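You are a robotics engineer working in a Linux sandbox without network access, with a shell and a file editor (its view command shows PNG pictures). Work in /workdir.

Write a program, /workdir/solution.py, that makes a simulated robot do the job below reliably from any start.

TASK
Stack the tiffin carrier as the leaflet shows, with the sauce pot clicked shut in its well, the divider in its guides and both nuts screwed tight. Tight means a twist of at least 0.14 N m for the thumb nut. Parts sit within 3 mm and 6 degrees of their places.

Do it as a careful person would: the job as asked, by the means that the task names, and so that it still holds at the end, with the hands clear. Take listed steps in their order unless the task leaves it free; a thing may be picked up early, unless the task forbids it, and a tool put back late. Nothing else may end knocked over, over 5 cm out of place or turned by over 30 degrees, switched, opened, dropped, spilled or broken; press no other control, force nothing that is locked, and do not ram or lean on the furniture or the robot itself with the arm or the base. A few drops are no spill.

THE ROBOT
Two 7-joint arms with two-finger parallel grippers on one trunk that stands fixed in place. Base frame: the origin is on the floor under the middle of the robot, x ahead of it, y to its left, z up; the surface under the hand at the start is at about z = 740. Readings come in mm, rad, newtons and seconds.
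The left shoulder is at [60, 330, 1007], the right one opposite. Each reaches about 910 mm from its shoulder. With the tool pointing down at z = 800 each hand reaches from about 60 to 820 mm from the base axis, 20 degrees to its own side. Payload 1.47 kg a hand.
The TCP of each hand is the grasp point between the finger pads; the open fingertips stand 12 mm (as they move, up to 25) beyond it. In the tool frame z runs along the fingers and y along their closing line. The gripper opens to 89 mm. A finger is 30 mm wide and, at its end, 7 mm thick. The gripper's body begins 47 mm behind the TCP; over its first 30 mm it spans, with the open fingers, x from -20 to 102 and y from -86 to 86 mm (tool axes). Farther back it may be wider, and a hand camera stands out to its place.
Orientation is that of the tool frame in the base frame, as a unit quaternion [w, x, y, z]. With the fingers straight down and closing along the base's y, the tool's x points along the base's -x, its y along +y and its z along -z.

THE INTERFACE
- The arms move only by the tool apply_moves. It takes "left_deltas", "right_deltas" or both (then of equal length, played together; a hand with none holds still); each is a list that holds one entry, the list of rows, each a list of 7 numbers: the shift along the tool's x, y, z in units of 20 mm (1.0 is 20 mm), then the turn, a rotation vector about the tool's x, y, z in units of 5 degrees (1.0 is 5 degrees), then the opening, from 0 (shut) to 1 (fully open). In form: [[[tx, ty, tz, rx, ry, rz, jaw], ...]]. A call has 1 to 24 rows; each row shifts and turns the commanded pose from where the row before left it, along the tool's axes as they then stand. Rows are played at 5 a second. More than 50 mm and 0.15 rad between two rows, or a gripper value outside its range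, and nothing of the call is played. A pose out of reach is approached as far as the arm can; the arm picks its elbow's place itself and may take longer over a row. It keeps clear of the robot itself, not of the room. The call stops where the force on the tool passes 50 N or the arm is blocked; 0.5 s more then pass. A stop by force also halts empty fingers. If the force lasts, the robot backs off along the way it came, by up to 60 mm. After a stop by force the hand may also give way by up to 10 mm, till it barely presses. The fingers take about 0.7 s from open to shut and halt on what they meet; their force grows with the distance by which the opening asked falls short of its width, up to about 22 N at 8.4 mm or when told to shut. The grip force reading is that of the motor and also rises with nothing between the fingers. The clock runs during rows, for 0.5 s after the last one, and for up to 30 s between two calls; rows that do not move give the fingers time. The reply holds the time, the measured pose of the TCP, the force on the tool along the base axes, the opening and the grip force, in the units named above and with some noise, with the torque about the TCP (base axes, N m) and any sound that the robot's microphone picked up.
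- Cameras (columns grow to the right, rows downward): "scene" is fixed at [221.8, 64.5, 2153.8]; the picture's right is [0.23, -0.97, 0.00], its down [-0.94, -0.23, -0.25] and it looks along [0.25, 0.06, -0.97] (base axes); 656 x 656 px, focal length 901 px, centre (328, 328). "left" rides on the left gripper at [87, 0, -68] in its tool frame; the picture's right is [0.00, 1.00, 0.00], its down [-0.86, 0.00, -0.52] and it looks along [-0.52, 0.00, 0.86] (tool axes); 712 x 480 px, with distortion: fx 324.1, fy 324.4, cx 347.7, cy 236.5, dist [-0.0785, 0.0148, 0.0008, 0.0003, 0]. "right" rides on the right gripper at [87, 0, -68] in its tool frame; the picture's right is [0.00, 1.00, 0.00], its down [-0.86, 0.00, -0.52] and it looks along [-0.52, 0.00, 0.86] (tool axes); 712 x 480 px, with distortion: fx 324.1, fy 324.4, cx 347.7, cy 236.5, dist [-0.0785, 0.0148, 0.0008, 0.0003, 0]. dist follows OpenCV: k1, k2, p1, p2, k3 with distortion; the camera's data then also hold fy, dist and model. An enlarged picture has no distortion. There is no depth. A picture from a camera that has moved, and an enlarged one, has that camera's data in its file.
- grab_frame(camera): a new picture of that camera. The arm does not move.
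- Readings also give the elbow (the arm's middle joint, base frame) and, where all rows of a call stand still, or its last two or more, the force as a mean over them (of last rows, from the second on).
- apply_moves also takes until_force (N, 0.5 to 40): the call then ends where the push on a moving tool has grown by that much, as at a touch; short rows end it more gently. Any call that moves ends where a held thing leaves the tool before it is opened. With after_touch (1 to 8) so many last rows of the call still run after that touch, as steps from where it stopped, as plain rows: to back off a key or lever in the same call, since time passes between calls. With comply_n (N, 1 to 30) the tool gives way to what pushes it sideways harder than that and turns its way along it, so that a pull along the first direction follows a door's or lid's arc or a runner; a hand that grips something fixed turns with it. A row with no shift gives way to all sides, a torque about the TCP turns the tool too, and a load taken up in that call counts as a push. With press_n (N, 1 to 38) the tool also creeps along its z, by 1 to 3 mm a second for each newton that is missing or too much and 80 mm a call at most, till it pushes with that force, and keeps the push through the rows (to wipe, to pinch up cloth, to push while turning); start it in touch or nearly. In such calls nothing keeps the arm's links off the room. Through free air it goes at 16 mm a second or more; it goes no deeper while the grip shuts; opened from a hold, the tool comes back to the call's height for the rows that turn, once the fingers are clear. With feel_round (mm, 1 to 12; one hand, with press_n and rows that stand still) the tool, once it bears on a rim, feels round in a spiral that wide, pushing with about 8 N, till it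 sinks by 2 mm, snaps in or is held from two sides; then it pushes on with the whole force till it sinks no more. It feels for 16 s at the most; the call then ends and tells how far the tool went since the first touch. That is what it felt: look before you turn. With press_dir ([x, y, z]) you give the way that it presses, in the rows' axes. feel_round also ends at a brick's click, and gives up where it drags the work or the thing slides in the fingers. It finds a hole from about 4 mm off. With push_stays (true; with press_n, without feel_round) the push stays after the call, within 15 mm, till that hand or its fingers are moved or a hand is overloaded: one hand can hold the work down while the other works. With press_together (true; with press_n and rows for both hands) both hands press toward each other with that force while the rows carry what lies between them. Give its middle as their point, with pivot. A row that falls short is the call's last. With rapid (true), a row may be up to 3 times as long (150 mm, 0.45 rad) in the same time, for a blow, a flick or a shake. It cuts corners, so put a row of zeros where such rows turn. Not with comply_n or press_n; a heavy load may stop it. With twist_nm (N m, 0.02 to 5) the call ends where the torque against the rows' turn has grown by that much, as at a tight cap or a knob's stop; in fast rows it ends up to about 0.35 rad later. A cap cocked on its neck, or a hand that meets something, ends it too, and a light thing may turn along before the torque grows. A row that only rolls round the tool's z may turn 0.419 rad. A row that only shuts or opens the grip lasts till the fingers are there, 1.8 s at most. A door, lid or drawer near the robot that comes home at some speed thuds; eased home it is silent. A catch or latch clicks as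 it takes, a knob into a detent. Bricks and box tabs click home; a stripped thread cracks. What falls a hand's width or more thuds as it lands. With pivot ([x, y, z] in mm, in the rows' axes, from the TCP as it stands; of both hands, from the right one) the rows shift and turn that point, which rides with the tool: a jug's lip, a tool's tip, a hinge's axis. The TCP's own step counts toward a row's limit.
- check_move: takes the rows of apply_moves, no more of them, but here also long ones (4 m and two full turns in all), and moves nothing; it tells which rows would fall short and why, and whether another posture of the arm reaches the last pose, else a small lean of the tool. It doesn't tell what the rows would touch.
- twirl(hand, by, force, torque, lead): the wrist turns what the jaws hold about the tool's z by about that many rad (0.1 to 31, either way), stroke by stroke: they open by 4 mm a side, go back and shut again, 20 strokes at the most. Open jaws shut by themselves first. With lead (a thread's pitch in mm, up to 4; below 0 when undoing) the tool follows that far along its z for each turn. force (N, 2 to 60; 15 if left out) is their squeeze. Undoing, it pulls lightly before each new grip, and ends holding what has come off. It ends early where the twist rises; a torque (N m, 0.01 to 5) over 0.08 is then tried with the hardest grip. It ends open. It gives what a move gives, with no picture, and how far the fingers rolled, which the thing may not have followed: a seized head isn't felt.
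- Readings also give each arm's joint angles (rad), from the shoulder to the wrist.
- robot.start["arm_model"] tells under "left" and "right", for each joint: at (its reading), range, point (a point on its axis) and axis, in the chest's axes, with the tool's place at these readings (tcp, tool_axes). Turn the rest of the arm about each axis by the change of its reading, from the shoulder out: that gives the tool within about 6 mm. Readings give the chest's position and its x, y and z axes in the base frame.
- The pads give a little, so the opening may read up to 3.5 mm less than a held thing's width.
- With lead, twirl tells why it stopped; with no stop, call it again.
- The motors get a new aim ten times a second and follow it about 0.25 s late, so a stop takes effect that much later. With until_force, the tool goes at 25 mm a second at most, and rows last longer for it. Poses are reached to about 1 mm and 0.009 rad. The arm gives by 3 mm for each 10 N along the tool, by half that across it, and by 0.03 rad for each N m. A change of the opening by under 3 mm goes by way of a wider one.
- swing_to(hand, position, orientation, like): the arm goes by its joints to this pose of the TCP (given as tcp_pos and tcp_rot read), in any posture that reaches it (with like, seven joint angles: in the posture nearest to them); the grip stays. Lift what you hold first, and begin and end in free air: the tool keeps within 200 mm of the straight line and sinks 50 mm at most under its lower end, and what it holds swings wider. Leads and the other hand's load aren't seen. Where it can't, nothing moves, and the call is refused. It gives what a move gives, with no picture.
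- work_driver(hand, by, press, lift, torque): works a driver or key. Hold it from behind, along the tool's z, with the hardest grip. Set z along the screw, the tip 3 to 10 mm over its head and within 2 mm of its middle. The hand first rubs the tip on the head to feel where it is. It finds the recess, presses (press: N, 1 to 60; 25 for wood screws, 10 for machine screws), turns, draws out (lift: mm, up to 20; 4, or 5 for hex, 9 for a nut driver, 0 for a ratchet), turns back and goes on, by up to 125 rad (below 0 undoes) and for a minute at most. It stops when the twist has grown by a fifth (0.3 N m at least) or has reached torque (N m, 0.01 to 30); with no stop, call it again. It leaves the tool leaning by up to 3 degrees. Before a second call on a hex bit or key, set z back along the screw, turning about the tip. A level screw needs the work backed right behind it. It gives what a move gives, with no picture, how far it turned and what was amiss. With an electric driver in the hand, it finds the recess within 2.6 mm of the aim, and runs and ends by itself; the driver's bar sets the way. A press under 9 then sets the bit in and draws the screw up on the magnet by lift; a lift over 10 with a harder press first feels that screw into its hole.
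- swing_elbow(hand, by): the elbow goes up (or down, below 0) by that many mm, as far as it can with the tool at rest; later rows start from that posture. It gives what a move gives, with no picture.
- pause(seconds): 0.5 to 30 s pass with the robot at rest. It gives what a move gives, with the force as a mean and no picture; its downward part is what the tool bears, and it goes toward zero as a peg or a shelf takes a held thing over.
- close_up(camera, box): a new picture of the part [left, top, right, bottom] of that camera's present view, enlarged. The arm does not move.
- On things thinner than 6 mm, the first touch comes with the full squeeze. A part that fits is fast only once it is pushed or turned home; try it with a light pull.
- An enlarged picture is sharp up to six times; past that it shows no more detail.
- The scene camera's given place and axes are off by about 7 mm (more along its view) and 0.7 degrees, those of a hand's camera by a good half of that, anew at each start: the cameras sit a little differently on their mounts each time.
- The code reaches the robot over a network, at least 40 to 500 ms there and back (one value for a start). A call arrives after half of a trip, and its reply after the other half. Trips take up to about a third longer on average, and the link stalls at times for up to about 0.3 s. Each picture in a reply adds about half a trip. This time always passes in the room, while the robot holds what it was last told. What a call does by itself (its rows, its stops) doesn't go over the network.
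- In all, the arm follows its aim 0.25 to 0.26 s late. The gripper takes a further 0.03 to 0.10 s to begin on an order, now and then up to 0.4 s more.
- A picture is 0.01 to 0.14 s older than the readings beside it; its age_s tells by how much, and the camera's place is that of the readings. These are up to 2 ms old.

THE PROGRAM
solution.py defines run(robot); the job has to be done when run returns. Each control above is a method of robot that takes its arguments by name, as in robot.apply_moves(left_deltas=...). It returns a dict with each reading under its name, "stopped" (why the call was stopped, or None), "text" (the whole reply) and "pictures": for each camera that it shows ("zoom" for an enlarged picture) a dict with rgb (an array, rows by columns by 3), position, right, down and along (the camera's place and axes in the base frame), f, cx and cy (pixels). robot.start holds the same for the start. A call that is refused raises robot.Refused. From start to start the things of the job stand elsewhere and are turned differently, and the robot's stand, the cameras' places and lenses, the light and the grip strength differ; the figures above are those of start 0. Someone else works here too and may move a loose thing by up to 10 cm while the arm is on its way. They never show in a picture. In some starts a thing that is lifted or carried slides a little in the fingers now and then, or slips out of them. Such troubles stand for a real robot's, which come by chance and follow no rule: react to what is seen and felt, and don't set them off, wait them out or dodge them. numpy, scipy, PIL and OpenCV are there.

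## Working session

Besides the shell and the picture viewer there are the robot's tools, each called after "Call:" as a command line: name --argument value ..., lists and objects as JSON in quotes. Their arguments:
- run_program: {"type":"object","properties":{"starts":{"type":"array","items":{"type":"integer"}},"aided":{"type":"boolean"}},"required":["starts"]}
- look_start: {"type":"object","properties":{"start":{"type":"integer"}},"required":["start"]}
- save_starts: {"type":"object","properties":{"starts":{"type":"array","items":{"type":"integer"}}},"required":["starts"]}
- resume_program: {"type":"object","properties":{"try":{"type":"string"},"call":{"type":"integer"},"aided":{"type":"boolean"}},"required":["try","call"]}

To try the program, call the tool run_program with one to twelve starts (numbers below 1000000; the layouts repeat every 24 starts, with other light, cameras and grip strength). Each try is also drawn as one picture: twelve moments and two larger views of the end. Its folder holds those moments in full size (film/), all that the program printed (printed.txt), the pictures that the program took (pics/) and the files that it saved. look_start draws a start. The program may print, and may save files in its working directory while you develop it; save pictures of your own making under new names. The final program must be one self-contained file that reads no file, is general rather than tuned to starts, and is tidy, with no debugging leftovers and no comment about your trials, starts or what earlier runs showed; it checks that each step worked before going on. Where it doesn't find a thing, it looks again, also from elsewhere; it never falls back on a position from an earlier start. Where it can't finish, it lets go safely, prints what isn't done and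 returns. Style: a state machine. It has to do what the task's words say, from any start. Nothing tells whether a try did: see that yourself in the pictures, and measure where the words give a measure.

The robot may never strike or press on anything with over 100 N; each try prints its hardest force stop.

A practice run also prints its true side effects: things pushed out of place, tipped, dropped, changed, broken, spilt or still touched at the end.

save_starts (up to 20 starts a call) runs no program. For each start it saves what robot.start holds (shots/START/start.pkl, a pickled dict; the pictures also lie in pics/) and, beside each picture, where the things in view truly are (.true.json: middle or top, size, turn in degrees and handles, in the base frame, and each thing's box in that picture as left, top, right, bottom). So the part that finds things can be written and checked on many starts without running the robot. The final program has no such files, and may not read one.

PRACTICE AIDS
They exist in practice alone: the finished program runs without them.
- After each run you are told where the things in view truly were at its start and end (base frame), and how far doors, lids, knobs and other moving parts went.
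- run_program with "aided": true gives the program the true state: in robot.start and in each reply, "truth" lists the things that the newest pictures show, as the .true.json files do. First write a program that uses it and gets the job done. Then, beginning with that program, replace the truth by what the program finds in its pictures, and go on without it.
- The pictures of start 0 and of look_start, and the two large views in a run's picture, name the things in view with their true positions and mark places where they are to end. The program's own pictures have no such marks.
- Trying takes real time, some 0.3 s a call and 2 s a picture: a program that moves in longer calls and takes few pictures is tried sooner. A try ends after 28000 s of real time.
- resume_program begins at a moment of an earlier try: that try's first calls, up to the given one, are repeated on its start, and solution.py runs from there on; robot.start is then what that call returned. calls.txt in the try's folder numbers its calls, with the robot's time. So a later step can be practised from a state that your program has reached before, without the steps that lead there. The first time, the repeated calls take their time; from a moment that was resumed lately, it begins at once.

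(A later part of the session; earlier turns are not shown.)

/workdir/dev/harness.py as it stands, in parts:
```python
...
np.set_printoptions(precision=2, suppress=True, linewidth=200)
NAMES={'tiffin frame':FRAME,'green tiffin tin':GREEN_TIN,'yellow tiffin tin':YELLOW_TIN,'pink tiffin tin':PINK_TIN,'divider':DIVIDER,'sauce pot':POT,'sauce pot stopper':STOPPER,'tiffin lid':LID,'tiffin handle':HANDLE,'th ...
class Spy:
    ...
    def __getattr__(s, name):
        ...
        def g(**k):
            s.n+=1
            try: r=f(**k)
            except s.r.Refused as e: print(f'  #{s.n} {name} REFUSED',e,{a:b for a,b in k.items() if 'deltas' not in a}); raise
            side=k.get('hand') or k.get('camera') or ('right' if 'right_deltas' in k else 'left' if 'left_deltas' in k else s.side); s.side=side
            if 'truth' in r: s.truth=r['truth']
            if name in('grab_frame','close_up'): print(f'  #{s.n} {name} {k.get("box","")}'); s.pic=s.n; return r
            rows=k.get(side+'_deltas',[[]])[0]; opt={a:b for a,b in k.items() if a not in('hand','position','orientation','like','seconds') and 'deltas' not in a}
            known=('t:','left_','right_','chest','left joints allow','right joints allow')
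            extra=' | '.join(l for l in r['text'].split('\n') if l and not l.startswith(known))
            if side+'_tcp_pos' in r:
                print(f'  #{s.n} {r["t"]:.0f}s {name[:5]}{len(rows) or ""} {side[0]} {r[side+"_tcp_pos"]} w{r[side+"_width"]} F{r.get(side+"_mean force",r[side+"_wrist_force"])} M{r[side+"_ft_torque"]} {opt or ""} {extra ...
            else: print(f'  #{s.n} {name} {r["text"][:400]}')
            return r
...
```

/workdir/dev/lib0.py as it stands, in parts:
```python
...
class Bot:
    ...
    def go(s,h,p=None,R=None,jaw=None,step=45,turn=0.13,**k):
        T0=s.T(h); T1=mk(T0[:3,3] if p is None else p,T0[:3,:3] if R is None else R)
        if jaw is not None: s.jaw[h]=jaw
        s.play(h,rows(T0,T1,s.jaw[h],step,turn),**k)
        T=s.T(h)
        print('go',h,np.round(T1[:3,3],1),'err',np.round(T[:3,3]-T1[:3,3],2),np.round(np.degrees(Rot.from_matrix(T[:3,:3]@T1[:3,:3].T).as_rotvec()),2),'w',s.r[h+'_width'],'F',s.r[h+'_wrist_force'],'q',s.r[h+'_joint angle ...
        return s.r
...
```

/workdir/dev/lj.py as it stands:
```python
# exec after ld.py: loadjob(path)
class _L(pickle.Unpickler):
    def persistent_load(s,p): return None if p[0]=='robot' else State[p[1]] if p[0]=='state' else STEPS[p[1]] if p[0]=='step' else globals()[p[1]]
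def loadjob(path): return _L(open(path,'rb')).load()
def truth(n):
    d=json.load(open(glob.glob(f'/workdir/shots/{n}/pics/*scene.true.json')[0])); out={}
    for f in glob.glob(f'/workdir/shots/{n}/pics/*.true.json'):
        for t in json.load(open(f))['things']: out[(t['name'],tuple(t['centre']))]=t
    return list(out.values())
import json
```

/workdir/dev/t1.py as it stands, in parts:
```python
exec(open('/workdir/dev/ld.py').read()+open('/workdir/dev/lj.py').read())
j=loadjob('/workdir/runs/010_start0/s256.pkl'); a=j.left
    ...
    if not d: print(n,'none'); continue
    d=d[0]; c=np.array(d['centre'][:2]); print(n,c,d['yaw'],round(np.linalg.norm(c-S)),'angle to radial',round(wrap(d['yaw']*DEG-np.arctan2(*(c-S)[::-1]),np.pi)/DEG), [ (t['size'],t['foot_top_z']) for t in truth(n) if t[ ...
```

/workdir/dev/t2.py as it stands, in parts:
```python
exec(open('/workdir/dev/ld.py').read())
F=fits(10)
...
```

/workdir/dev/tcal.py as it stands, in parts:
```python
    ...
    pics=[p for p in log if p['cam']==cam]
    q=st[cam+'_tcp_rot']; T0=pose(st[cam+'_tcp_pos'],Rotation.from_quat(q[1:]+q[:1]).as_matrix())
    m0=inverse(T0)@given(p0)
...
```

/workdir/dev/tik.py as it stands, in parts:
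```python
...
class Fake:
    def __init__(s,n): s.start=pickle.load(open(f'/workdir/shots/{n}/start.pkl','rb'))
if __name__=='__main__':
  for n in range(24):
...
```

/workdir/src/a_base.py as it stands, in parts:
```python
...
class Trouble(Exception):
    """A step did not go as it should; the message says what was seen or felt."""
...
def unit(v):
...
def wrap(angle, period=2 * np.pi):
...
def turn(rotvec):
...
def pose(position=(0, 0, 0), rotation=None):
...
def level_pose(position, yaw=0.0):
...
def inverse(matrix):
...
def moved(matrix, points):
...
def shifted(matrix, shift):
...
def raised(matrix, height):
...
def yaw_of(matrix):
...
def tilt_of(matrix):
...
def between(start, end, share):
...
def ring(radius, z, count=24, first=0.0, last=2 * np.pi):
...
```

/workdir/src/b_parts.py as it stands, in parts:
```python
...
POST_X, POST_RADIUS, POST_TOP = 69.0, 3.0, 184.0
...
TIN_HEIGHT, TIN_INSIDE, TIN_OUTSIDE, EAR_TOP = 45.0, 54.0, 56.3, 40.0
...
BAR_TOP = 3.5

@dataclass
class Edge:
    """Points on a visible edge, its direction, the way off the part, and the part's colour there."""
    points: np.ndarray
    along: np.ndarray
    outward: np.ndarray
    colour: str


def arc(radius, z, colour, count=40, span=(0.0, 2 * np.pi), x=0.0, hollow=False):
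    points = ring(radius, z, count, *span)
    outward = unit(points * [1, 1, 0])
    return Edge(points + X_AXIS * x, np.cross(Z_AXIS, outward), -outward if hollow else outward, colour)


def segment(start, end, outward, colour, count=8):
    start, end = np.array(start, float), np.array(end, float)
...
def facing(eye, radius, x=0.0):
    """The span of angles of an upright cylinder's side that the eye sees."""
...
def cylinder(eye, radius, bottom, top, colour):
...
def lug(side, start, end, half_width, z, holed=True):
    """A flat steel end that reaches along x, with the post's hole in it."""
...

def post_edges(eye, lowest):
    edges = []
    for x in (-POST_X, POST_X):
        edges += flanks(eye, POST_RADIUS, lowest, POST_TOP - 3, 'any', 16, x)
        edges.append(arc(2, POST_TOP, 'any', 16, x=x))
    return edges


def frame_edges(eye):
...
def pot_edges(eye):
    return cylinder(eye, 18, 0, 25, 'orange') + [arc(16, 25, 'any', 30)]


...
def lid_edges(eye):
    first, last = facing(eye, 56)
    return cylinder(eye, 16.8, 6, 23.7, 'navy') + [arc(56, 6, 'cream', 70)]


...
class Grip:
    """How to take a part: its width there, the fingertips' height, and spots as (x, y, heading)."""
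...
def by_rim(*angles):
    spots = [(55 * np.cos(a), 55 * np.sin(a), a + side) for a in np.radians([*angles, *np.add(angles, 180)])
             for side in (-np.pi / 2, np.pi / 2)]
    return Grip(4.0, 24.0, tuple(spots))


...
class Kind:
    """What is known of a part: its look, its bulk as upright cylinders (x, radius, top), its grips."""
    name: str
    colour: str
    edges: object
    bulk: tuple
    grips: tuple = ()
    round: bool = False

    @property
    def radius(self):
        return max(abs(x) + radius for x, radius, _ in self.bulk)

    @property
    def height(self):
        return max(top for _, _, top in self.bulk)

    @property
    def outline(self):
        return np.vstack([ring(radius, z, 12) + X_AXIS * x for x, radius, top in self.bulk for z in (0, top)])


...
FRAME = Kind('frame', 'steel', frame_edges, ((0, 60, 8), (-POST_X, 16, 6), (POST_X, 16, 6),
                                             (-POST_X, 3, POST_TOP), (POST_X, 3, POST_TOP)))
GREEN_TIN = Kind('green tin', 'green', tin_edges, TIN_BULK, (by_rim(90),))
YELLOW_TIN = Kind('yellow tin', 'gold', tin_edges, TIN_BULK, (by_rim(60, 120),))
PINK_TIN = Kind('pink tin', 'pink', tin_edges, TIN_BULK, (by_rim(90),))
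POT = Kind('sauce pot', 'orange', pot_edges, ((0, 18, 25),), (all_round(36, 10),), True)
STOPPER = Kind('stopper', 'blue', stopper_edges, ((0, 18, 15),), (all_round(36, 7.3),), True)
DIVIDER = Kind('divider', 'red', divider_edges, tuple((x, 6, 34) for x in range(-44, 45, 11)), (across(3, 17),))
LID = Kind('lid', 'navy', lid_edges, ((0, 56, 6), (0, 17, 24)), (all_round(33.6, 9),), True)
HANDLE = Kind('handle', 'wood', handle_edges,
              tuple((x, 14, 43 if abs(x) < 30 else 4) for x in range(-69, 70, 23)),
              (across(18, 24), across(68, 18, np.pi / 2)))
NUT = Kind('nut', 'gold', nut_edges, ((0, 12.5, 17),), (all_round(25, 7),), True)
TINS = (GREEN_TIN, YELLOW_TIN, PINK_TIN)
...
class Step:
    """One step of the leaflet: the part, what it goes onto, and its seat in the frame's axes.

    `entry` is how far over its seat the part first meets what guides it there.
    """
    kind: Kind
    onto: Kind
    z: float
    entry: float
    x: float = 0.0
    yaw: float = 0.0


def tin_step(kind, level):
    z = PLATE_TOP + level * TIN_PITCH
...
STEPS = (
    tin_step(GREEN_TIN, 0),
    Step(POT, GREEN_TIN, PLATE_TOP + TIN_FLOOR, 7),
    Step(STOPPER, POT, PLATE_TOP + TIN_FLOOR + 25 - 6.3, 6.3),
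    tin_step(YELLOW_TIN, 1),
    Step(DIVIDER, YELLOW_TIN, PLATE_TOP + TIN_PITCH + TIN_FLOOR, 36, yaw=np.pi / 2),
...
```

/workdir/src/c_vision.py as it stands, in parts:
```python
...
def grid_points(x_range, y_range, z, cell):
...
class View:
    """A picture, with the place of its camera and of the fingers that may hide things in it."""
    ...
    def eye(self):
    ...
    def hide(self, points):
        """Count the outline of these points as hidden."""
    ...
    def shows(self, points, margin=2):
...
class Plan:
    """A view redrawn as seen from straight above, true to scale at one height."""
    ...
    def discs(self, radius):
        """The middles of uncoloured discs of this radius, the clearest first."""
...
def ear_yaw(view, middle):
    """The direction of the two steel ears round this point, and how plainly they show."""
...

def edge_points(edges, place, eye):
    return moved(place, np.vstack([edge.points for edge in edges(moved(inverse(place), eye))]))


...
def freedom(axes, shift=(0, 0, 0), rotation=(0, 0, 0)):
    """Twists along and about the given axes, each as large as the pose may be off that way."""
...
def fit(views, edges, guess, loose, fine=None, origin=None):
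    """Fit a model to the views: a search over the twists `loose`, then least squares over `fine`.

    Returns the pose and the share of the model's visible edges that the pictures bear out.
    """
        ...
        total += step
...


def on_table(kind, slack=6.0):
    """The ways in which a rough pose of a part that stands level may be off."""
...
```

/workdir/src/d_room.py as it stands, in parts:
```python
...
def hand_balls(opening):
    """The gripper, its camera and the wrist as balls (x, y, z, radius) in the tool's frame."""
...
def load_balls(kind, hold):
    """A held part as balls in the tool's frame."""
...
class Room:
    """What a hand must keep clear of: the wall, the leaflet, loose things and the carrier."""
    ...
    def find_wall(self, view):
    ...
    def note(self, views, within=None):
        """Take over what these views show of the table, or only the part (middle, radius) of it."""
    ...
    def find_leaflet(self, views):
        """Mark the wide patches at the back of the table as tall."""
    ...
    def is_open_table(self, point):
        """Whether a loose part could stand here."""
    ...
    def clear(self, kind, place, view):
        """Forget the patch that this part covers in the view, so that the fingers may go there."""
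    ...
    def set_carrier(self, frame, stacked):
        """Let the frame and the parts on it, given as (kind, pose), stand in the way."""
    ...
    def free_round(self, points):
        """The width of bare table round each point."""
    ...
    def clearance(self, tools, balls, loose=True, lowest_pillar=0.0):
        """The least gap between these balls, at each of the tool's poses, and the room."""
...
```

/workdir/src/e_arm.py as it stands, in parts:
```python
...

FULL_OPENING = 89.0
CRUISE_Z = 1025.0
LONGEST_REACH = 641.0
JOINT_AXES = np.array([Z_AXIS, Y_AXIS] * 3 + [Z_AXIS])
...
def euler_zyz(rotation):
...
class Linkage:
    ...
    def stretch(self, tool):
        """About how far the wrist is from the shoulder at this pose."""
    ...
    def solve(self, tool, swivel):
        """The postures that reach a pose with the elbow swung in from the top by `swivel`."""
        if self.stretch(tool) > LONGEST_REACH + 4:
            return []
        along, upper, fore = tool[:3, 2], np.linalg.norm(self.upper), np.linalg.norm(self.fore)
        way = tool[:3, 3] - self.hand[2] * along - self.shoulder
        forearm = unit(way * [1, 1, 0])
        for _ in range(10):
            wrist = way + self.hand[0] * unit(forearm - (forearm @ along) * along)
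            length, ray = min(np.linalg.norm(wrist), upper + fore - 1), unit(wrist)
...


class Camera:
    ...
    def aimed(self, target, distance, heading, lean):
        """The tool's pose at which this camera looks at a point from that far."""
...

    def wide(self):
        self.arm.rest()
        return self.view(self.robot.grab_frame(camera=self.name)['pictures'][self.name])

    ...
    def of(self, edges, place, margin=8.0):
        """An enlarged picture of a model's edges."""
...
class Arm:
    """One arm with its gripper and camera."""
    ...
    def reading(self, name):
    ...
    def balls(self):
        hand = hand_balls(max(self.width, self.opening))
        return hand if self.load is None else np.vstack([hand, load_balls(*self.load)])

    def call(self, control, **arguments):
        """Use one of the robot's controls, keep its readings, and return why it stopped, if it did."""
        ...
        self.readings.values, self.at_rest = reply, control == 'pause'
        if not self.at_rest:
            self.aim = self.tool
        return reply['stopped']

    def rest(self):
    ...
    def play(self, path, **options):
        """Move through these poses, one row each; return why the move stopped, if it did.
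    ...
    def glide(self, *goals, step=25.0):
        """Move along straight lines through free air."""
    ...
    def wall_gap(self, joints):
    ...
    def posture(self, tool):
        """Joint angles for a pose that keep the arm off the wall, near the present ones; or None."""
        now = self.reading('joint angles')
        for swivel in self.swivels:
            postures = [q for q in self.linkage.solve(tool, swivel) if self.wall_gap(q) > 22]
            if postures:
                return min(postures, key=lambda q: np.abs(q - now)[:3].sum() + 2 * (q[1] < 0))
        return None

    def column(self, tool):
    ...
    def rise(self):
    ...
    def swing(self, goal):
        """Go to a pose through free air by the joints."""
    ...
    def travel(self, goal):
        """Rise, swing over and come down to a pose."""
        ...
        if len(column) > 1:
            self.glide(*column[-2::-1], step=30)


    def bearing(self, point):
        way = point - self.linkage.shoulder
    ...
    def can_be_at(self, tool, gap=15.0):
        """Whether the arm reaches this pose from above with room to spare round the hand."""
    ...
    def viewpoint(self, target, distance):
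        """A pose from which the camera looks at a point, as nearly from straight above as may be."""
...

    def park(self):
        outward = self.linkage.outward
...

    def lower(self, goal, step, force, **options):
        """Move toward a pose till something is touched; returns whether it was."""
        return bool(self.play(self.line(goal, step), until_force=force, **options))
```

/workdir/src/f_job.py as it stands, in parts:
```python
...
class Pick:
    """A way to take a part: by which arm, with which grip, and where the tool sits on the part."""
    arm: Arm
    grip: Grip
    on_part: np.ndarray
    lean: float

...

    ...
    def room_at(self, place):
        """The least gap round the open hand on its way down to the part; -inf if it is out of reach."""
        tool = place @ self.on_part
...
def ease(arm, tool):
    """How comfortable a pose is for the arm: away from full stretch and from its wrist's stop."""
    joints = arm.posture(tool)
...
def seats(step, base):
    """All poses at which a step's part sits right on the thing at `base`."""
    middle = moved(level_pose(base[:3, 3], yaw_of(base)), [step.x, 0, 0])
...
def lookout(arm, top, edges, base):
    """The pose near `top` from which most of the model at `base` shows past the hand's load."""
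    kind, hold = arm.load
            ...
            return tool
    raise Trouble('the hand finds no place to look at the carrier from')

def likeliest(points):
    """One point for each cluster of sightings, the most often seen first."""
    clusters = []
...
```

View /workdir/dev/o.png

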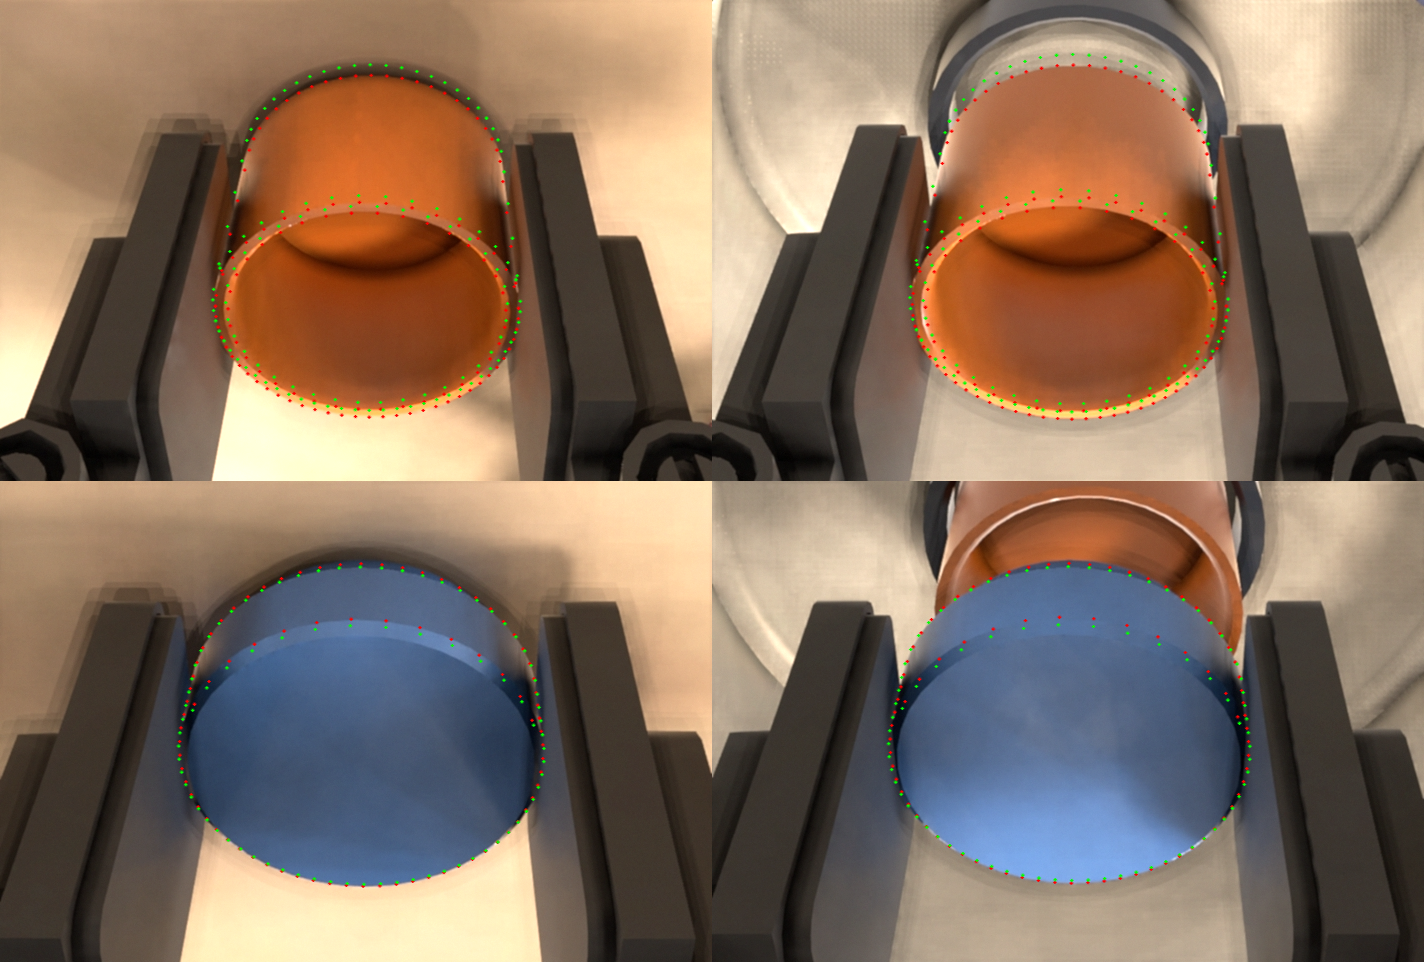

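```bash
cd /workdir; cp -r src src_v1; python3 - <<'E'
import re
def sub(f,a,b,n=1):
    s=open(f).read(); assert s.count(a)>=1,(f,a); open(f,'w').write(s.replace(a,b) if n==0 else s.replace(a,b,n))
P='src/b_parts.py'
sub(P,"""    return cylinder(eye, 18, 0, 25, 'orange') + [arc(16, 25, 'any', 30)]""",
"""    return cylinder(eye, 18, 0, 25, 'orange') + [arc(16.5, 25, 'any', 36), arc(18, 25, 'any', 16, facing(eye, 24))]""")
sub(P,"""def post_edges(eye, lowest):
    edges = []
    for x in (-POST_X, POST_X):""","""def post_edges(eye, lowest, places=(-POST_X, POST_X)):
    edges = []
    for x in places:""")
sub(P,"""    first, last = facing(eye, 56)
    return cylinder(eye, 16.8""","""    return cylinder(eye, 16.8""")
sub(P,"spots = [(55 * np.cos(a), 55 * np.sin(a), a + side) for a in np.radians([*angles, *np.add(angles, 180)])\n             for side in (-np.pi / 2, np.pi / 2)]\n    return Grip(4.0,",
      "spots = [(54.3 * np.cos(a), 54.3 * np.sin(a), a + side) for a in np.radians([*angles, *np.add(angles, 180)])\n             for side in (-np.pi / 2, np.pi / 2)]\n    return Grip(4.8,")
sub(P,"""    `entry` is how far over its seat the part first meets what guides it there.
""","""    `entry` is how far over its seat the part first meets what guides it there, and `push` the
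    force that seats it.
""")
sub(P,"""    yaw: float = 0.0

""","""    yaw: float = 0.0
    push: float = 4.0

""")
sub(P,"TIN_FLOOR + 25 - 6.3, 6.3),","TIN_FLOOR + 25 - 6.3, 6.3, push=12.0),")
A='src/e_arm.py'
sub(A,'''        """The postures that reach a pose with the elbow swung in from the top by `swivel`."""
        if self.stretch(tool) > LONGEST_REACH + 4:
            return []''','''        """The posture that reaches a pose with the elbow swung in from the top by `swivel`, or None."""
        if self.stretch(tool) > LONGEST_REACH + 4:
            return None''')
sub(A,'''            return []
        at_shoulder = euler_zyz(upper_arm)
        mirrored = wrap(at_shoulder * [1, -1, 1] + [np.pi, 0, np.pi])
        postures = [self.signs * np.r_[first, bent, at_wrist] for first in (at_shoulder, mirrored)]
        return [q for q in postures if (q > self.low + 0.2).all() and (q < self.high - 0.2).all()]
''','''            return None
        at_shoulder = euler_zyz(upper_arm)
        # Of the shoulder's two mirror postures always the same is taken, so that swings stay small.
        if np.cos(at_shoulder[0] - np.arctan2(way[1], way[0]) + 70 * DEG) < 0:
            at_shoulder = wrap(at_shoulder * [1, -1, 1] + [np.pi, 0, np.pi])
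        joints = self.signs * np.r_[at_shoulder, bent, at_wrist]
        return joints if (joints > self.low + 0.2).all() and (joints < self.high - 0.2).all() else None
''')
sub(A,'''        """Joint angles for a pose that keep the arm off the wall, near the present ones; or None."""
        now = self.reading('joint angles')
        for swivel in self.swivels:
            postures = [q for q in self.linkage.solve(tool, swivel) if self.wall_gap(q) > 22]
            if postures:
                return min(postures, key=lambda q: np.abs(q - now)[:3].sum() + 2 * (q[1] < 0))
        return None
''','''        """Joint angles for a pose that keep the arm off the wall, or None."""
        for swivel in self.swivels:
            joints = self.linkage.solve(tool, swivel)
            if joints is not None and self.wall_gap(joints) > 22:
                return joints
        return None
''')
sub(A,'''@dataclass
class Readings:
    """The robot's newest readings, shared by both arms."""
    values: dict

''','''@dataclass
class Readings:
    """The robot's newest readings, shared by both arms, and the number of snaps heard so far."""
    values: dict
    snaps: int = 0


@dataclass
class Load:
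    """A part in the fingers: its pose in the tool's frame, that pose as the camera reads it, its width."""
    kind: Kind
    hold: np.ndarray
    seen: np.ndarray
    width: float

''')
sub(A,"np.vstack([hand, load_balls(*self.load)])","np.vstack([hand, load_balls(self.load.kind, self.load.hold)])")
sub(A,"""        if not self.at_rest:
            self.aim = self.tool
        return reply['stopped']
""","""        self.readings.snaps += any(line.startswith('heard') and ('snap' in line or 'click' in line)
                                   for line in reply['text'].splitlines())
        if not self.at_rest:
            self.aim = self.tool
        return reply['stopped']
""")
sub(A,"""            self.glide(*column[-2::-1], step=30)


    def bearing""","""            self.glide(*column[-2::-1], step=30)

    def bearing""")
sub(A,"""    @property
    def balls(self):""","""    @property
    def holds_load(self):
        return self.load is not None and self.width > 0.6 * self.load.width

    @property
    def balls(self):""")
sub(A,"""        return bool(self.play(self.line(goal, step), until_force=force, **options))
""","""        stop = self.play(self.line(goal, step), until_force=force, **options)
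        if self.load is not None and not self.holds_load:
            raise Trouble(f'the {self.load.kind.name} has left the fingers')
        return bool(stop)
""")
sub(A,"""    def wide(self):
        self.arm.rest()
        return self.view(self.robot.grab_frame""","""    def wide(self):
        self.arm.rest()
        return self.view(self.robot.grab_frame""")
V='src/c_vision.py'
sub(V,'''def edge_points(edges''','''def spot_carrier(view, top):
    """Rough poses of the frame under a tin whose underside is at the height `top`."""
    found = []
    for middle in Plan(view, top + TIN_HEIGHT).discs(TIN_INSIDE):
        yaw, score = ear_yaw(view, middle - Z_AXIS * (TIN_HEIGHT - EAR_TOP))
        if score > 0.25:
            found.append(level_pose([*middle[:2], TABLE_Z], yaw))
    return found


def edge_points(edges''')
E
grep -n "heard" runs/010_start0/out.txt | cut -c1-260 | head; grep -rn "heard" runs/007_start0/out.txt | cut -c1-260 | head -3
cat > src/f_plan.py <<'E'


# ------------------------------------------------------------------------------------ planning

@dataclass
class Pick:
    """A way to take a part: by which arm, with which grip, and where the tool sits on the part.

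    `tip` is how the closing fingers tip the part, and `relayed` whether it has to be set down
    nearer and taken anew before it can go onto the carrier.
    """
    arm: Arm
    grip: Grip
    on_part: np.ndarray
    tip: np.ndarray
    relayed: bool = False

    @property
    def opening(self):
        return min(self.grip.width + 2 * self.grip.margin, FULL_OPENING)

    def hover(self, place, back=55.0):
        tool = place @ self.on_part @ pose((0, 0, -back))
        while self.arm.linkage.stretch(tool) > LONGEST_REACH - 6 and back > 0:
            tool = shifted(tool, 3 * unit((self.arm.linkage.shoulder - tool[:3, 3]) * [1, 1, 0]))
            back -= 3
        return tool

    def room_at(self, place):
        """The least gap round the open hand on its way down to the part; -inf if it is out of reach."""
        tool = place @ self.on_part
        if self.arm.posture(tool) is None:
            return -np.inf
        column = self.arm.column(self.hover(place))
        if self.arm.posture(column[0]) is None or self.arm.posture(column[-1]) is None:
            return -np.inf
        way = [between(tool, column[0], share) for share in (0, 0.25, 0.5, 0.75)] + column
        return self.arm.room.clearance(way, hand_balls(self.opening))


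def ease(arm, tool):
    """How comfortable a pose is for the arm: away from full stretch and from its wrist's stop."""
    joints = arm.posture(tool)
    if joints is None:
        return -np.inf
    return -max(0, arm.linkage.stretch(tool) - 600) / 8 - 3 * max(0, abs(joints[6]) - 2.2) - 0.3 * abs(joints[6])


def best_pick(arm, place, grips, lean=0.0, skew=0.0):
    """The roomiest and easiest pick that leans by `lean` along the pads and `skew` across them, or None."""
    rated = []
    for grip, roll in itertools.product(grips, {skew, -skew}):
        tip = pose((0, 0, 6)) @ pose(rotation=turn(X_AXIS * roll)) @ pose((0, 0, -6))
        for pick in (Pick(arm, grip, tip @ on_part, tip) for on_part in grip.tools(lean)):
            gap = pick.room_at(place)
            if gap > 2:
                rated.append((ease(arm, place @ pick.on_part) + min(gap, 15), pick))
    return max(rated, key=lambda entry: entry[0])[1] if rated else None


def picks(left, right, kind, place):
    """The ways to take a part, the plainest first.

    The divider does not stand by itself, so the left hand leans as far as it must to take it.
    """
    if kind is DIVIDER:
        tries = [(left, kind.grips, lean, skew, False) for skew in (0, 2, 4, 6, 9, 12, 16) for lean in (0, 10, 20, 30)]
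    else:
        tries = [(left, kind.grips[:1], 0, 0, False)]
        tries += [(arm, kind.grips, lean, 0, True) for lean in range(0, 55, 10) for arm in (left, right)]
    for arm, grips, lean, skew, relayed in tries:
        pick = best_pick(arm, place, grips, lean * DEG, skew * DEG)
        if pick is not None:
            pick.relayed = relayed
            yield pick


def free_place(pick, assembler, kind, place):
    """A spot near `place` where this pick can set the part down and the assembling arm can take it."""
    points = grid_points((380, 720), (-160, 420 if pick.arm is assembler else 80), TABLE_Z, 20).reshape(-1, 3)
    width = assembler.room.free_round(points) - min(kind.radius, 60)
    span = np.linalg.norm((points - assembler.linkage.shoulder)[:, :2], axis=1)
    merit = np.minimum(width, 45) - np.linalg.norm(points - place[:3, 3], axis=1) / 10
    merit[(width < 10) | (span > 660)] = -np.inf
    for index in np.argsort(-merit)[:min(60, np.isfinite(merit).sum())]:
        for swerve in (0, 25, -25, 50, -50, 90, -90):
            target = level_pose(points[index], yaw_of(place) + swerve * DEG)
            if (assembler.room.free_round(moved(target, kind.outline)).min() > 10 and pick.room_at(target) > 6
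                    and best_pick(assembler, target, kind.grips[:1])):
                return target
    return None


def seats(step, base):
    """All poses at which a step's part sits right on the thing at `base`."""
    middle = moved(level_pose(base[:3, 3], yaw_of(base)), [step.x, 0, 0])
    turns = np.arange(24) * 15 * DEG if step.kind.round else (0, np.pi)
    return [level_pose([*middle[:2], TABLE_Z + step.z], yaw_of(base) + step.yaw + extra) for extra in turns]


def over_posts(seat, load):
    """The tool's pose that holds its load straight over a seat, clear of the posts."""
    return raised(seat, TABLE_Z + POST_TOP + 14 - seat[2, 3]) @ inverse(load.hold)


def best_seat(arm, step, base):
    """The seat that leaves the hand most room beside the posts."""
    rated = []
    for seat in seats(step, base):
        tool, top = seat @ inverse(arm.load.hold), over_posts(seat, arm.load)
        comfort = min(ease(arm, tool), ease(arm, top))
        if comfort > -np.inf:
            way = [between(tool, top, share) for share in np.linspace(0, 1, 12)]
            gap = np.inf if step.kind is NUT else arm.room.clearance(
                way, hand_balls(arm.load.width + RELEASE), loose=False, lowest_pillar=TABLE_Z + POST_TOP - 1)
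            if gap > 1:
                rated.append((comfort + min(gap, 15), seat))
    if not rated:
        raise Trouble(f'the hand cannot bring the {step.kind.name} to its seat')
    return max(rated, key=lambda entry: entry[0])[1]


def lookout(arm, top, edges, base):
    """The pose near `top` from which most of the model at `base` shows past the hand's load."""
    rated = []
    for back, aside in itertools.product((0, 45, 90), (0, -60, 60, -120, 120)):
        tool = shifted(top, -back * unit(top[:3, 0] * [1, 1, 0]) + aside * top[:3, 1] * [1, 1, 0])
        view = View(arm.camera.shot, tool @ arm.camera.mount, tool=tool, opening=arm.width)
        view.hide(moved(tool @ arm.load.hold, arm.load.kind.outline))
        share = view.shows(edge_points(edges, base, view.eye), 12).mean()
        rated.append((share - np.hypot(back, aside) / 1500, tool))
    for _, tool in sorted(rated, key=lambda entry: -entry[0]):
        if arm.can_be_at(tool, 8):
            return tool
    raise Trouble('the hand finds no place to look at the carrier from')


def likeliest(points):
    """One point for each cluster of sightings, the most often seen first."""
    clusters = []
    for point in points:
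        near = [cluster for cluster in clusters if np.linalg.norm(cluster[0] - point) < 30]
        if near:
            near[0].append(point)
        else:
            clusters.append([point])
    return [np.mean(cluster, 0) for cluster in sorted(clusters, key=len, reverse=True)]
E
rm src/f_job.py
cat > src/g_job.py <<'E'


# ------------------------------------------------------------------------------- state machine

STATIONS = [np.array([x, y, TABLE_Z])
            for x, y in ((620, 330), (520, 60), (700, -85), (740, 180), (430, 330), (420, -60))]
TRIES_PER_STEP = 6


class State(Enum):
    SURVEY = auto()
    CALIBRATE = auto()
    FIND_CARRIER = auto()
    FIND_PART = auto()
    PICK = auto()
    SET_DOWN = auto()
    ALIGN = auto()
    INSERT = auto()
    SCREW = auto()
    CHECK = auto()
    RECOVER = auto()
    FINISH = auto()
    DONE = auto()


class Job:
    """The state machine. Each state is a method that returns the next state."""

    def __init__(self, robot):
        self.room = Room()
        self.readings = Readings(robot.start)
        self.left, self.right = (Arm(robot, side, self.readings, self.room) for side in ('left', 'right'))
        self.arm = self.left
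        self.sighted = {}
        self.stacked = []
        self.frame = self.place = self.pick = self.spot = self.seat = None
        self.troubles = 0
        self.state = State.SURVEY

    @property
    def step(self):
        return STEPS[len(self.stacked)]

    def run(self):
        while self.state is not State.DONE:
            try:
                self.state = getattr(self, 'state_' + self.state.name.lower())()
            except Trouble as trouble:
                print(f'{self.state.name}: {trouble}')
                self.troubles += 1
                if self.state is State.FINISH:
                    self.state = State.DONE
                else:
                    self.state = State.RECOVER if self.troubles < TRIES_PER_STEP else State.FINISH
        for step in STEPS[len(self.stacked):]:
            print(f'Not done: the {step.kind.name}')

    def use(self, arm):
        if arm is not self.arm:
            self.arm.park()
            self.arm = arm

    # ---- looking

    def look_down(self, point, distance=380):
        self.arm.travel(self.arm.viewpoint(point, distance))
        view = self.arm.camera.wide()
        self.room.note([view], (point, 0.6 * distance))
        return view

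    def measure(self, kind, guess, slack, edges=None):
        """The exact pose of a part that stands level near `guess`, or None if it isn't there."""
        camera, edges = self.arm.camera, edges or kind.edges
        view = camera.of(edges, guess, slack + 4)
        place, agreement = fit([view], edges, guess, on_table(kind, slack))
        if not camera.calibrated:
            fine = freedom(np.eye(3), (5, 5, 5), (0.02, 0.02, 0.02))
            agreement = fit([view], edges, place, freedom(np.eye(3), (2, 2, 6)), fine)[1]
        if kind in TINS and tin_colour(view, place) not in (kind, None):
            return None
        return place if agreement > 0.55 else None

    def sight(self, view, kind):
        if kind is FRAME and self.stacked:
            return spot_carrier(view, self.top_tin[2, 3])
        places = spot(view, kind, self.sighted.get(kind, ()))
        return [place for place in places if kind is FRAME or self.room.is_open_table(place[:3, 3])]

    def locate(self, kind, edges=None):
        """Look where a part was last seen, then all over the table; return its pose and the view."""
        for point in [*self.sighted[kind], *STATIONS]:
            view = self.look_down(point)
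            for rough in sorted(self.sight(view, kind), key=lambda place: np.linalg.norm(place[:3, 3] - point)):
                if np.linalg.norm(rough[:3, 3] - point) > 40:
                    point, view = rough[:3, 3], self.look_down(rough[:3, 3])
                place = self.measure(kind, rough, 10, edges)
                if place is not None:
                    self.note_sighting(kind, place[:3, 3])
                    return place, view
        raise Trouble(f'the {kind.name} is nowhere to be seen')

    def forget_sighting(self, kind, point):
        self.sighted[kind] = [other for other in self.sighted[kind] if np.linalg.norm(other - point) > 30]

    def note_sighting(self, kind, point):
        self.forget_sighting(kind, point)
        self.sighted[kind].insert(0, point)

    # ---- the carrier

    @property
    def top_tin(self):
        return [place for kind, place in self.stacked if kind in TINS][-1]

    def set_frame(self, frame):
        """Take over a new pose of the frame; what is stacked on it has moved along."""
        if self.stacked:
            frame = level_pose(frame[:3, 3], yaw_of(self.frame) + wrap(yaw_of(frame) - yaw_of(self.frame), np.pi))
            self.stacked = [(kind, frame @ inverse(self.frame) @ place) for kind, place in self.stacked]
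        self.frame = frame
        self.note_sighting(FRAME, frame[:3, 3])
        self.room.set_carrier(frame, self.stacked)

    def posts(self, eye):
        """The edges of the posts where they stand out of the stack."""
        tops = [place[2, 3] - TABLE_Z + (BAR_TOP if kind is HANDLE else TIN_HEIGHT + 4)
                for kind, place in self.stacked if kind in (*TINS, HANDLE)]
        bare = [step.x for step in STEPS[len(self.stacked):] if step.kind is NUT]
        return post_edges(eye, max([28, *tops]) + 2, bare)

    def carrier_edges(self, eye):
        if not self.stacked:
            return frame_edges(eye)
        ears = self.top_tin[2, 3] - TABLE_Z + EAR_TOP
        return self.posts(eye) + [edge for side in (-1, 1) for edge in lug(side, 61, 80, 11, ears, holed=False)]

    def base(self):
        """The model and the pose of the thing that this step's part goes onto."""
        if self.step.onto is FRAME:
            return self.posts, self.frame
        return self.step.onto.edges, next(place for kind, place in self.stacked if kind is self.step.onto)

    # ---- the part in the fingers

    def read_hold(self, view, kind, guess, slack):
        """The part's pose in the tool's frame as the picture has it, and how well the edges agree."""
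        loose = freedom(view.tool, (slack, 0, slack), (0, 0.02 * slack, 0))
        fine = freedom(view.tool, (2, 0.3, 2), (0.01, 0.04, 0.01))
        place, agreement = fit([view], kind.edges, view.tool @ guess, loose, fine, view.tool[:3, 3])
        return inverse(view.tool) @ place, agreement

    def take_hold(self, kind, place):
        """Measure how the fingers hold a part while it still stands on the table."""
        view = self.arm.camera.of(kind.edges, place, 8)
        place, agreement = fit([view], kind.edges, place, on_table(kind, 4))
        if agreement < 0.45:
            raise Trouble(f'the {kind.name} does not sit in the fingers as planned')
        hold = inverse(view.tool) @ place
        self.arm.load = Load(kind, hold, self.read_hold(view, kind, hold, 1)[0], self.arm.width)

    def check_hold(self):
        """Look whether the part has slid in the fingers, and take that over."""
        arm, load = self.arm, self.arm.load
        view = arm.camera.of(load.kind.edges, arm.tool @ load.seen, 10)
        if not arm.holds_load:
            raise Trouble(f'the {load.kind.name} has left the fingers')
        seen, agreement = self.read_hold(view, load.kind, load.seen, 3)
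        if agreement < 0.8:
            seen, agreement = max((seen, agreement), self.read_hold(view, load.kind, load.seen, 12),
                                  key=lambda reading: reading[1])
        if agreement < 0.4:
            raise Trouble(f'the {load.kind.name} does not show in the fingers')
        slide = moved(seen, load.kind.outline) - moved(load.seen, load.kind.outline)
        if np.linalg.norm(slide, axis=1).max() > 1.0:
            load.hold, load.seen = seen @ inverse(load.seen) @ load.hold, seen

    def let_go(self, spare):
        arm = self.arm
        arm.grip(arm.load.width + spare)
        arm.load = None
        arm.glide(arm.aim @ pose((0, 0, -45)), step=12)

    def over_seat(self, height):
        return raised(self.seat, height) @ inverse(self.arm.load.hold)

    @property
    def height(self):
        """How far the part in the fingers is over its seat."""
        return (self.arm.tool @ self.arm.load.hold)[2, 3] - self.seat[2, 3]

    # ---- states

    def state_survey(self):
        self.room.find_wall(self.left.camera.view(self.left.camera.shot))
        self.right.park()
        self.left.park()
        views = [self.look_down(point, 400) for point in STATIONS[:3]]
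        self.room.find_leaflet(views)
        self.room.note(views)
        self.sighted = {kind: likeliest([rough[:3, 3] for view in views for rough in self.sight(view, kind)])
                        for kind in {FRAME, *(step.kind for step in STEPS)}}
        self.set_frame(self.locate(FRAME)[0])
        return State.CALIBRATE

    def state_calibrate(self):
        for arm, kind in ((self.left, GREEN_TIN), (self.right, PINK_TIN)):
            if not arm.camera.calibrated:
                self.use(self.left)
                tin = self.locate(kind)[0]
                self.use(arm)
                arm.calibrate_camera(tin)
        return State.FIND_CARRIER

    def state_find_carrier(self):
        self.use(self.left)
        self.set_frame(self.locate(FRAME, self.carrier_edges)[0])
        return State.FIND_PART

    def state_find_part(self):
        self.use(self.left)
        kind = self.step.kind
        self.place, view = self.locate(kind)
        if view.share(moved(self.frame, ring(50, 0)), 'table') > 0.3:
            raise Trouble('the carrier has been moved')
        self.room.clear(kind, self.place, view)
        for self.pick in picks(self.left, self.right, kind, self.place):
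            if not self.pick.relayed:
                return State.PICK
            self.spot = free_place(self.pick, self.left, kind, self.place)
            if self.spot is not None:
                self.room.clear(kind, self.place, self.look_down(self.spot[:3, 3]))
                self.spot = free_place(self.pick, self.left, kind, self.place)
            if self.spot is not None:
                return State.PICK
        raise Trouble(f'the {kind.name} is out of reach')

    def state_pick(self):
        arm, pick, kind = self.pick.arm, self.pick, self.step.kind
        self.use(arm)
        arm.grip(pick.opening)
        arm.travel(pick.hover(self.place))
        place = self.measure(kind, self.place, 4)
        if place is None:
            raise Trouble(f'the {kind.name} is no longer where it was')
        tool = place @ pick.on_part
        arm.glide(tool @ pose((0, 0, -35)), step=15)
        if arm.lower(tool, 5, 6):
            raise Trouble(f'the fingers met something beside the {kind.name}')
        arm.grip(0)
        if not -4 < arm.width - pick.grip.width < 2 + 30 * tilt_of(pick.tip) or arm.width < 1:
            raise Trouble(f'the fingers closed to {arm.width} mm on the {kind.name}')
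        self.take_hold(kind, place @ pick.tip)
        self.forget_sighting(kind, place[:3, 3])
        arm.glide(shifted(arm.aim, 25 * (place @ pick.tip)[:3, 2]), step=8)
        return State.SET_DOWN if pick.relayed else State.ALIGN

    def state_set_down(self):
        arm, load = self.arm, self.arm.load
        arm.travel(raised(self.spot, 60) @ inverse(load.hold))
        self.check_hold()
        tool = self.spot @ inverse(load.hold)
        if arm.lower(raised(tool, 6), 5, 5):
            raise Trouble(f'something stands where the {load.kind.name} is to be set down')
        arm.lower(raised(tool, -4), 1, 2)
        self.note_sighting(load.kind, self.spot[:3, 3])
        self.let_go(2 * self.pick.grip.margin)
        return State.FIND_PART if self.pick.relayed else State.FIND_CARRIER

    def state_align(self):
        arm, step = self.arm, self.step
        edges, base = self.base()
        seat = best_seat(arm, step, base)
        arm.travel(lookout(arm, over_posts(seat, arm.load), edges, base))
        self.check_hold()
        view = arm.camera.of(edges, base, 8)
        view.hide(moved(view.tool @ arm.load.hold, step.kind.outline))
        base, agreement = fit([view], edges, base, on_table(step.onto, 3))
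        if agreement < 0.4:
            raise Trouble(f'the {step.onto.name} is not where it was')
        if step.onto is FRAME:
            self.set_frame(base)
        self.seat = min(seats(step, base), key=lambda other: abs(wrap(yaw_of(other) - yaw_of(seat))))
        arm.glide(over_posts(self.seat, arm.load))
        return State.INSERT

    def state_insert(self):
        arm, step = self.arm, self.step
        snaps = self.readings.snaps
        arm.glide(self.over_seat(min(step.entry + 25, POST_TOP + 14 - step.z)), self.over_seat(step.entry + 8), step=15)
        self.check_hold()
        arm.glide(self.over_seat(step.entry + 4), step=4)
        touched = arm.lower(self.over_seat(step.entry - 5), 1, 3)
        print('entry', touched, self.height - step.entry, self.height)
        if step.kind is NUT:
            return State.SCREW
        if step.entry > 12:
            touched = arm.lower(self.over_seat(8), 4, 8, comply_n=2)
            print('slide', touched, self.height)
        touched = arm.lower(self.over_seat(-8), 1, step.push)
        arm.rest()
        print('seated at', touched, self.height, 'snaps', self.readings.snaps - snaps)
        arm.camera.wide()
        if self.height > 7 or not touched:
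            raise Trouble(f'the {step.kind.name} did not go down to its seat')
        self.let_go(RELEASE)
        return State.CHECK

    def state_screw(self):
        arm = self.arm
        arm.camera.wide()
        arm.call('twirl', hand=arm.side, by=6.0, force=15, torque=0.2, lead=1.0)
        arm.camera.wide()
        return State.FINISH

    def state_check(self):
        arm, kind = self.arm, self.step.kind
        arm.glide(raised(arm.tool, 25), step=15)
        view = arm.camera.of(kind.edges, self.seat, 10)
        fine = freedom(np.eye(3), (2, 2, 4), (0.03, 0.03, 0 if kind.round else 0.03))
        place, agreement = fit([view], kind.edges, self.seat, freedom(np.eye(3), (3, 3, 5)), fine)
        self.stacked.append((kind, place))
        self.set_frame(self.frame)
        self.troubles = 0
        return State.FIND_PART if len(self.stacked) < len(STEPS) else State.FINISH

    def state_recover(self):
        """Get the hand free and empty, so that the step can begin anew."""
        arm = self.arm
        arm.rest()
        if arm.holds_load:
            arm.rise()
            self.spot = free_place(self.pick, self.left, arm.load.kind, self.place)
            if self.spot is None:
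                raise Trouble(f'there is no free spot to set the {arm.load.kind.name} down')
            return State.SET_DOWN
        arm.load = None
        arm.grip(max(arm.opening, arm.width + RELEASE))
        arm.rise()
        if self.frame is None:
            return State.SURVEY
        return State.FIND_CARRIER if self.right.camera.calibrated else State.CALIBRATE

    def state_finish(self):
        if self.arm.load is None:
            self.arm.park()
        return State.DONE


def run(robot):
    Job(robot).run()
E
python3 - <<'E'
def sub(f,a,b):
    s=open(f).read(); assert s.count(a)>=1,(f,a); open(f,'w').write(s.replace(a,b,1))
A='/workdir/src/e_arm.py'
sub(A,"FULL_OPENING = 89.0\n","FULL_OPENING = 89.0\nRELEASE = 8.0\n")
sub(A,"    def park(self):",'''    def calibrate_camera(self, tin):
        """Correct the camera's mount from pictures of a tin taken from all round."""
        views, camera = [], self.camera
        middle = tin[:3, 3] + Z_AXIS * TIN_HEIGHT
        self.rise()
        for number, swerve in enumerate(np.linspace(-140, 140, 8) * DEG):
            leans = (0, 15, 30) if number % 2 else (35, 20, 5)
            distances = (200, 250, 300) if number % 4 < 2 else (320, 260, 200)
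            tools = (camera.aimed(middle, distance, self.bearing(middle) + swerve, lean * DEG)
                     for lean in leans for distance in distances)
            tool = next((tool for tool in tools if self.can_be_at(tool, 30)), None)
            if tool is not None:
                self.swing(tool)
                views.append(camera.of(tin_edges, tin, 18))
        if len(views) < 4 or calibrate(views, tin) < 0.8:
            raise Trouble(f'the {self.side} camera could not be calibrated')
        camera.mount, camera.scale = inverse(views[0].tool) @ views[0].camera, views[0].scale
        camera.calibrated = True

    def park(self):''')
E
cat > dev/fake.py <<'E'
"""Kinematic stand-in: ideal arm, truth instead of vision. python3 dev/fake.py [starts]"""
exec(open('/workdir/dev/ld.py').read()+open('/workdir/dev/lj.py').read())
import io,contextlib,traceback
NAMES={'tiffin frame':FRAME,'green tiffin tin':GREEN_TIN,'yellow tiffin tin':YELLOW_TIN,'pink tiffin tin':PINK_TIN,'divider':DIVIDER,'sauce pot':POT,'sauce pot stopper':STOPPER,'tiffin lid':LID,'tiffin handle':HANDLE,'thumb nut':NUT}
class Refused(Exception): pass
class Fake:
    Refused=Refused
    def __init__(s,n,jitter=0):
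        s.start=pickle.load(open(f'/workdir/shots/{n}/start.pkl','rb')); s.v=dict(s.start); s.v['text']=''; s.v['stopped']=None; s.t=0; s.calls=0; s.pics=0; s.held=None; s.notes=[]
        s.things=[]
        for t in truth(n):
            k=NAMES.get(t['name']) or Kind(t['name'],'',None,((0,25,t['size'][2]),) if 'holder' not in t['name'] else ((-20,24,16),(20,24,16)))
            s.things.append([k,level_pose([*t['centre'][:2],t['foot_top_z'][0]],t['yaw']*DEG)])
        s.small=np.zeros((8,8,3),np.uint8)
    def arm(s,side): return s.job.left if side=='left' else s.job.right
    def put(s,side,T,q):
        s.v=dict(s.v); s.v[side+'_tcp_pos']=T[:3,3]; s.v[side+'_tcp_rot']=np.roll(Rotation.from_matrix(T[:3,:3]).as_quat(),1); s.v[side+'_joint angles']=q; s.v['stopped']=None
        if s.held: s.held[0][1]=T@s.held[1]
    def pause(s,seconds): s.t+=seconds+.6; s.calls+=1; s.v=dict(s.v,stopped=None); return s.v
    def swing_to(s,hand,position,orientation,like):
        s.t+=4; s.calls+=1; s.put(hand,pose(position,Rotation.from_quat(np.roll(orientation,-1)).as_matrix()),np.array(like)); return s.v
    def twirl(s,**k): s.t+=30; s.v=dict(s.v); s.v['left_width']=33; s.held=None; s.v['stopped']='the twist rose'; return s.v
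    def apply_moves(s,left_deltas=None,right_deltas=None,until_force=None,**k):
        side='left' if left_deltas else 'right'; a=s.arm(side); T=a.tool; q=a.reading('joint angles'); s.calls+=1; s.t+=.8; stop=None
        for r in (left_deltas or right_deltas)[0]:
            s.t+=.2; T=T@pose(np.array(r[:3])*20,turn(np.array(r[3:6])*5*DEG))
            assert np.linalg.norm(r[:3])*20<=50 and np.linalg.norm(r[3:6])*5*DEG<=.15
            if until_force and s.held:
                floor=s.job.seat[2,3]+(s.job.step.entry-2)*(s.held[0][0] is NUT) if s.job.state is State.INSERT else TABLE_Z
                z=(T@s.held[1])[2,3]
                if z<floor: T=raised(T,floor-z); stop='touch'; break
            if np.any(r[:6]):
                p=a.posture(T)
                if p is None: s.notes.append(f'unreachable row {s.job.state.name} {s.job.step.kind.name} {T[:3,3].round()} stretch {a.linkage.stretch(T):.0f}')
                else: q=p
        s.put(side,T,q); w=r[6]*89
        if w==0 and not s.held and s.job.state is State.PICK:
            th=min((t for t in s.things if t[0] is s.job.step.kind),key=lambda t:np.linalg.norm(t[1][:3,3]-T[:3,3])); th[1]=th[1]@s.job.pick.tip; s.held=(th,inverse(T)@th[1],s.job.pick.grip.width)
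        if w>0: s.held=None
        s.v[side+'_width']=s.held[2] if s.held else w; s.v['stopped']=stop; return s.v
    def grab_frame(s,camera): s.pics+=1; return {'pictures':{camera:s.start['pictures'][camera]}}
    def close_up(s,camera,box): s.pics+=1; return {'pictures':{'zoom':s.start['pictures'][camera]}}
_table=Room._table
def fake_table(room,view):
    if R.job.state is State.SURVEY and R.calls==0: return _table(room,view)
    c=room.cells; seen=view.shows(c); free=(c[...,1]<room.wall_y)&~((c[...,0]>850)&(c[...,1]>-20))
    for k,P in R.things:
        if R.held and R.held[0][1] is P: continue
        for x,r,top in k.bulk:
            for z in np.linspace(0,top,max(2,int(top/10))):
                m=moved(P,[x,0,z]); sc=(view.eye[2]-TABLE_Z)/(view.eye[2]-m[2]); free&=np.linalg.norm(c-(view.eye+sc*(m-view.eye)),axis=-1)>sc*r
    return seen,seen&free
Room._table=fake_table
def spot(view,kind,expected=()): return [P for k,P in R.things if k is kind and P[2,3]<746 and view.shows(moved(P,[[0,0,10]]),20)[0]]
def spot_carrier(view,top): return spot(view,FRAME)
def fit(views,edges,guess,*a): return guess,1.0
def calibrate(views,tin): R.notes.append(f'cal{len(views)}') if len(views)<6 else 0; return 1.0
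def tin_colour(*a): return None
View.share=lambda *a:0.0
def go(n,mod=None):
    global R
    R=Fake(n)
    if mod: mod(R)
    job=R.job=Job(R); log=[]
    sp=Job.state_pick
    def pick():
        p=job.pick; T=job.place@p.on_part; lean=round(np.arccos(-p.on_part[2,2])/DEG)
        if p.relayed or lean or p.room_at(job.place)<8: log.append(f"{job.step.kind.name}:{p.arm.side[0]}{lean}"+(f"s{tilt_of(p.tip)/DEG:.0f}" if tilt_of(p.tip) else '')+('R' if p.relayed else '')+f"g{p.room_at(job.place):.0f}")
        return sp(job)
    job.state_pick=pick
    def screw(): job.let_go(8); return State.CHECK
    job.state_screw=screw
    out=io.StringIO(); t=time.process_time()
    with contextlib.redirect_stdout(out):
        try: job.run()
        except Exception: print('X:',traceback.format_exc())
    bad=[l for l in out.getvalue().splitlines() if not l.startswith(('entry','slide','seated'))]
    print(n,f'done {len(job.stacked)} t{R.t:.0f} calls {R.calls} pics {R.pics} cpu {time.process_time()-t:.0f}',' '.join(log)); 
    for l in list(dict.fromkeys(bad))[:14]+list(dict.fromkeys(R.notes))[:4]: print('      ',l)
    sys.stdout.flush()
if __name__=='__main__':
    for n in map(int,sys.argv[1:]): go(n)
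E
export OMP_NUM_THREADS=1; timeout 560 python3 dev/fake.py 0 1 2 12
```

```text
318:  #219 347s apply10 l [603.8, 175.8, 803.1] w36.2 F[0.1, -0.3, 0.6] M[-0.01, 0.04, -0.01] {'until_force': 4} heard: snap | stopped in row 7 (left hand): the force on the tool changed by as much as was asked; the commanded pose now lies on the row's line, a
168:  #121 178s apply3 l [660.1, 180.0, 897.8] w12.3 F[-0.08, 0.04, -0.05] M[0.0, 0.02, -0.04]  left joints allow a turn about the tool's z of: [1.571, -4.887] | heard: thud
0 done 0 t35 calls 16 pics 0 cpu 5 
       SURVEY: the left arm has no clear way to [ 330.  260. 1060.]
       FINISH: the left arm has no clear way to [ 330.  260. 1060.]
       Not done: the green tin
       Not done: the sauce pot
       Not done: the stopper
       Not done: the yellow tin
       Not done: the divider
       Not done: the pink tin
       Not done: the lid
       Not done: the handle
       Not done: the nut
1 done 0 t35 calls 16 pics 0 cpu 5 
       SURVEY: the left arm has no clear way to [ 330.  260. 1060.]
       FINISH: the left arm has no clear way to [ 330.  260. 1060.]
       Not done: the green tin
       Not done: the sauce pot
       Not done: the stopper
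       Not done: the yellow tin
       Not done: the divider
       Not done: the pink tin
       Not done: the lid
       Not done: the handle
       Not done: the nut
2 done 10 t814 calls 417 pics 127 cpu 28 divider:l10g33 handle:r20Rg53 nut:r50Rg6
       unreachable row SET_DOWN handle [ 822. -165.  943.] stretch 641
       unreachable row SET_DOWN handle [ 800. -170. 1018.] stretch 641
12 done 10 t810 calls 415 pics 127 cpu 28 divider:l12s12g19 lid:r0Rg42 handle:r50Rg63
```

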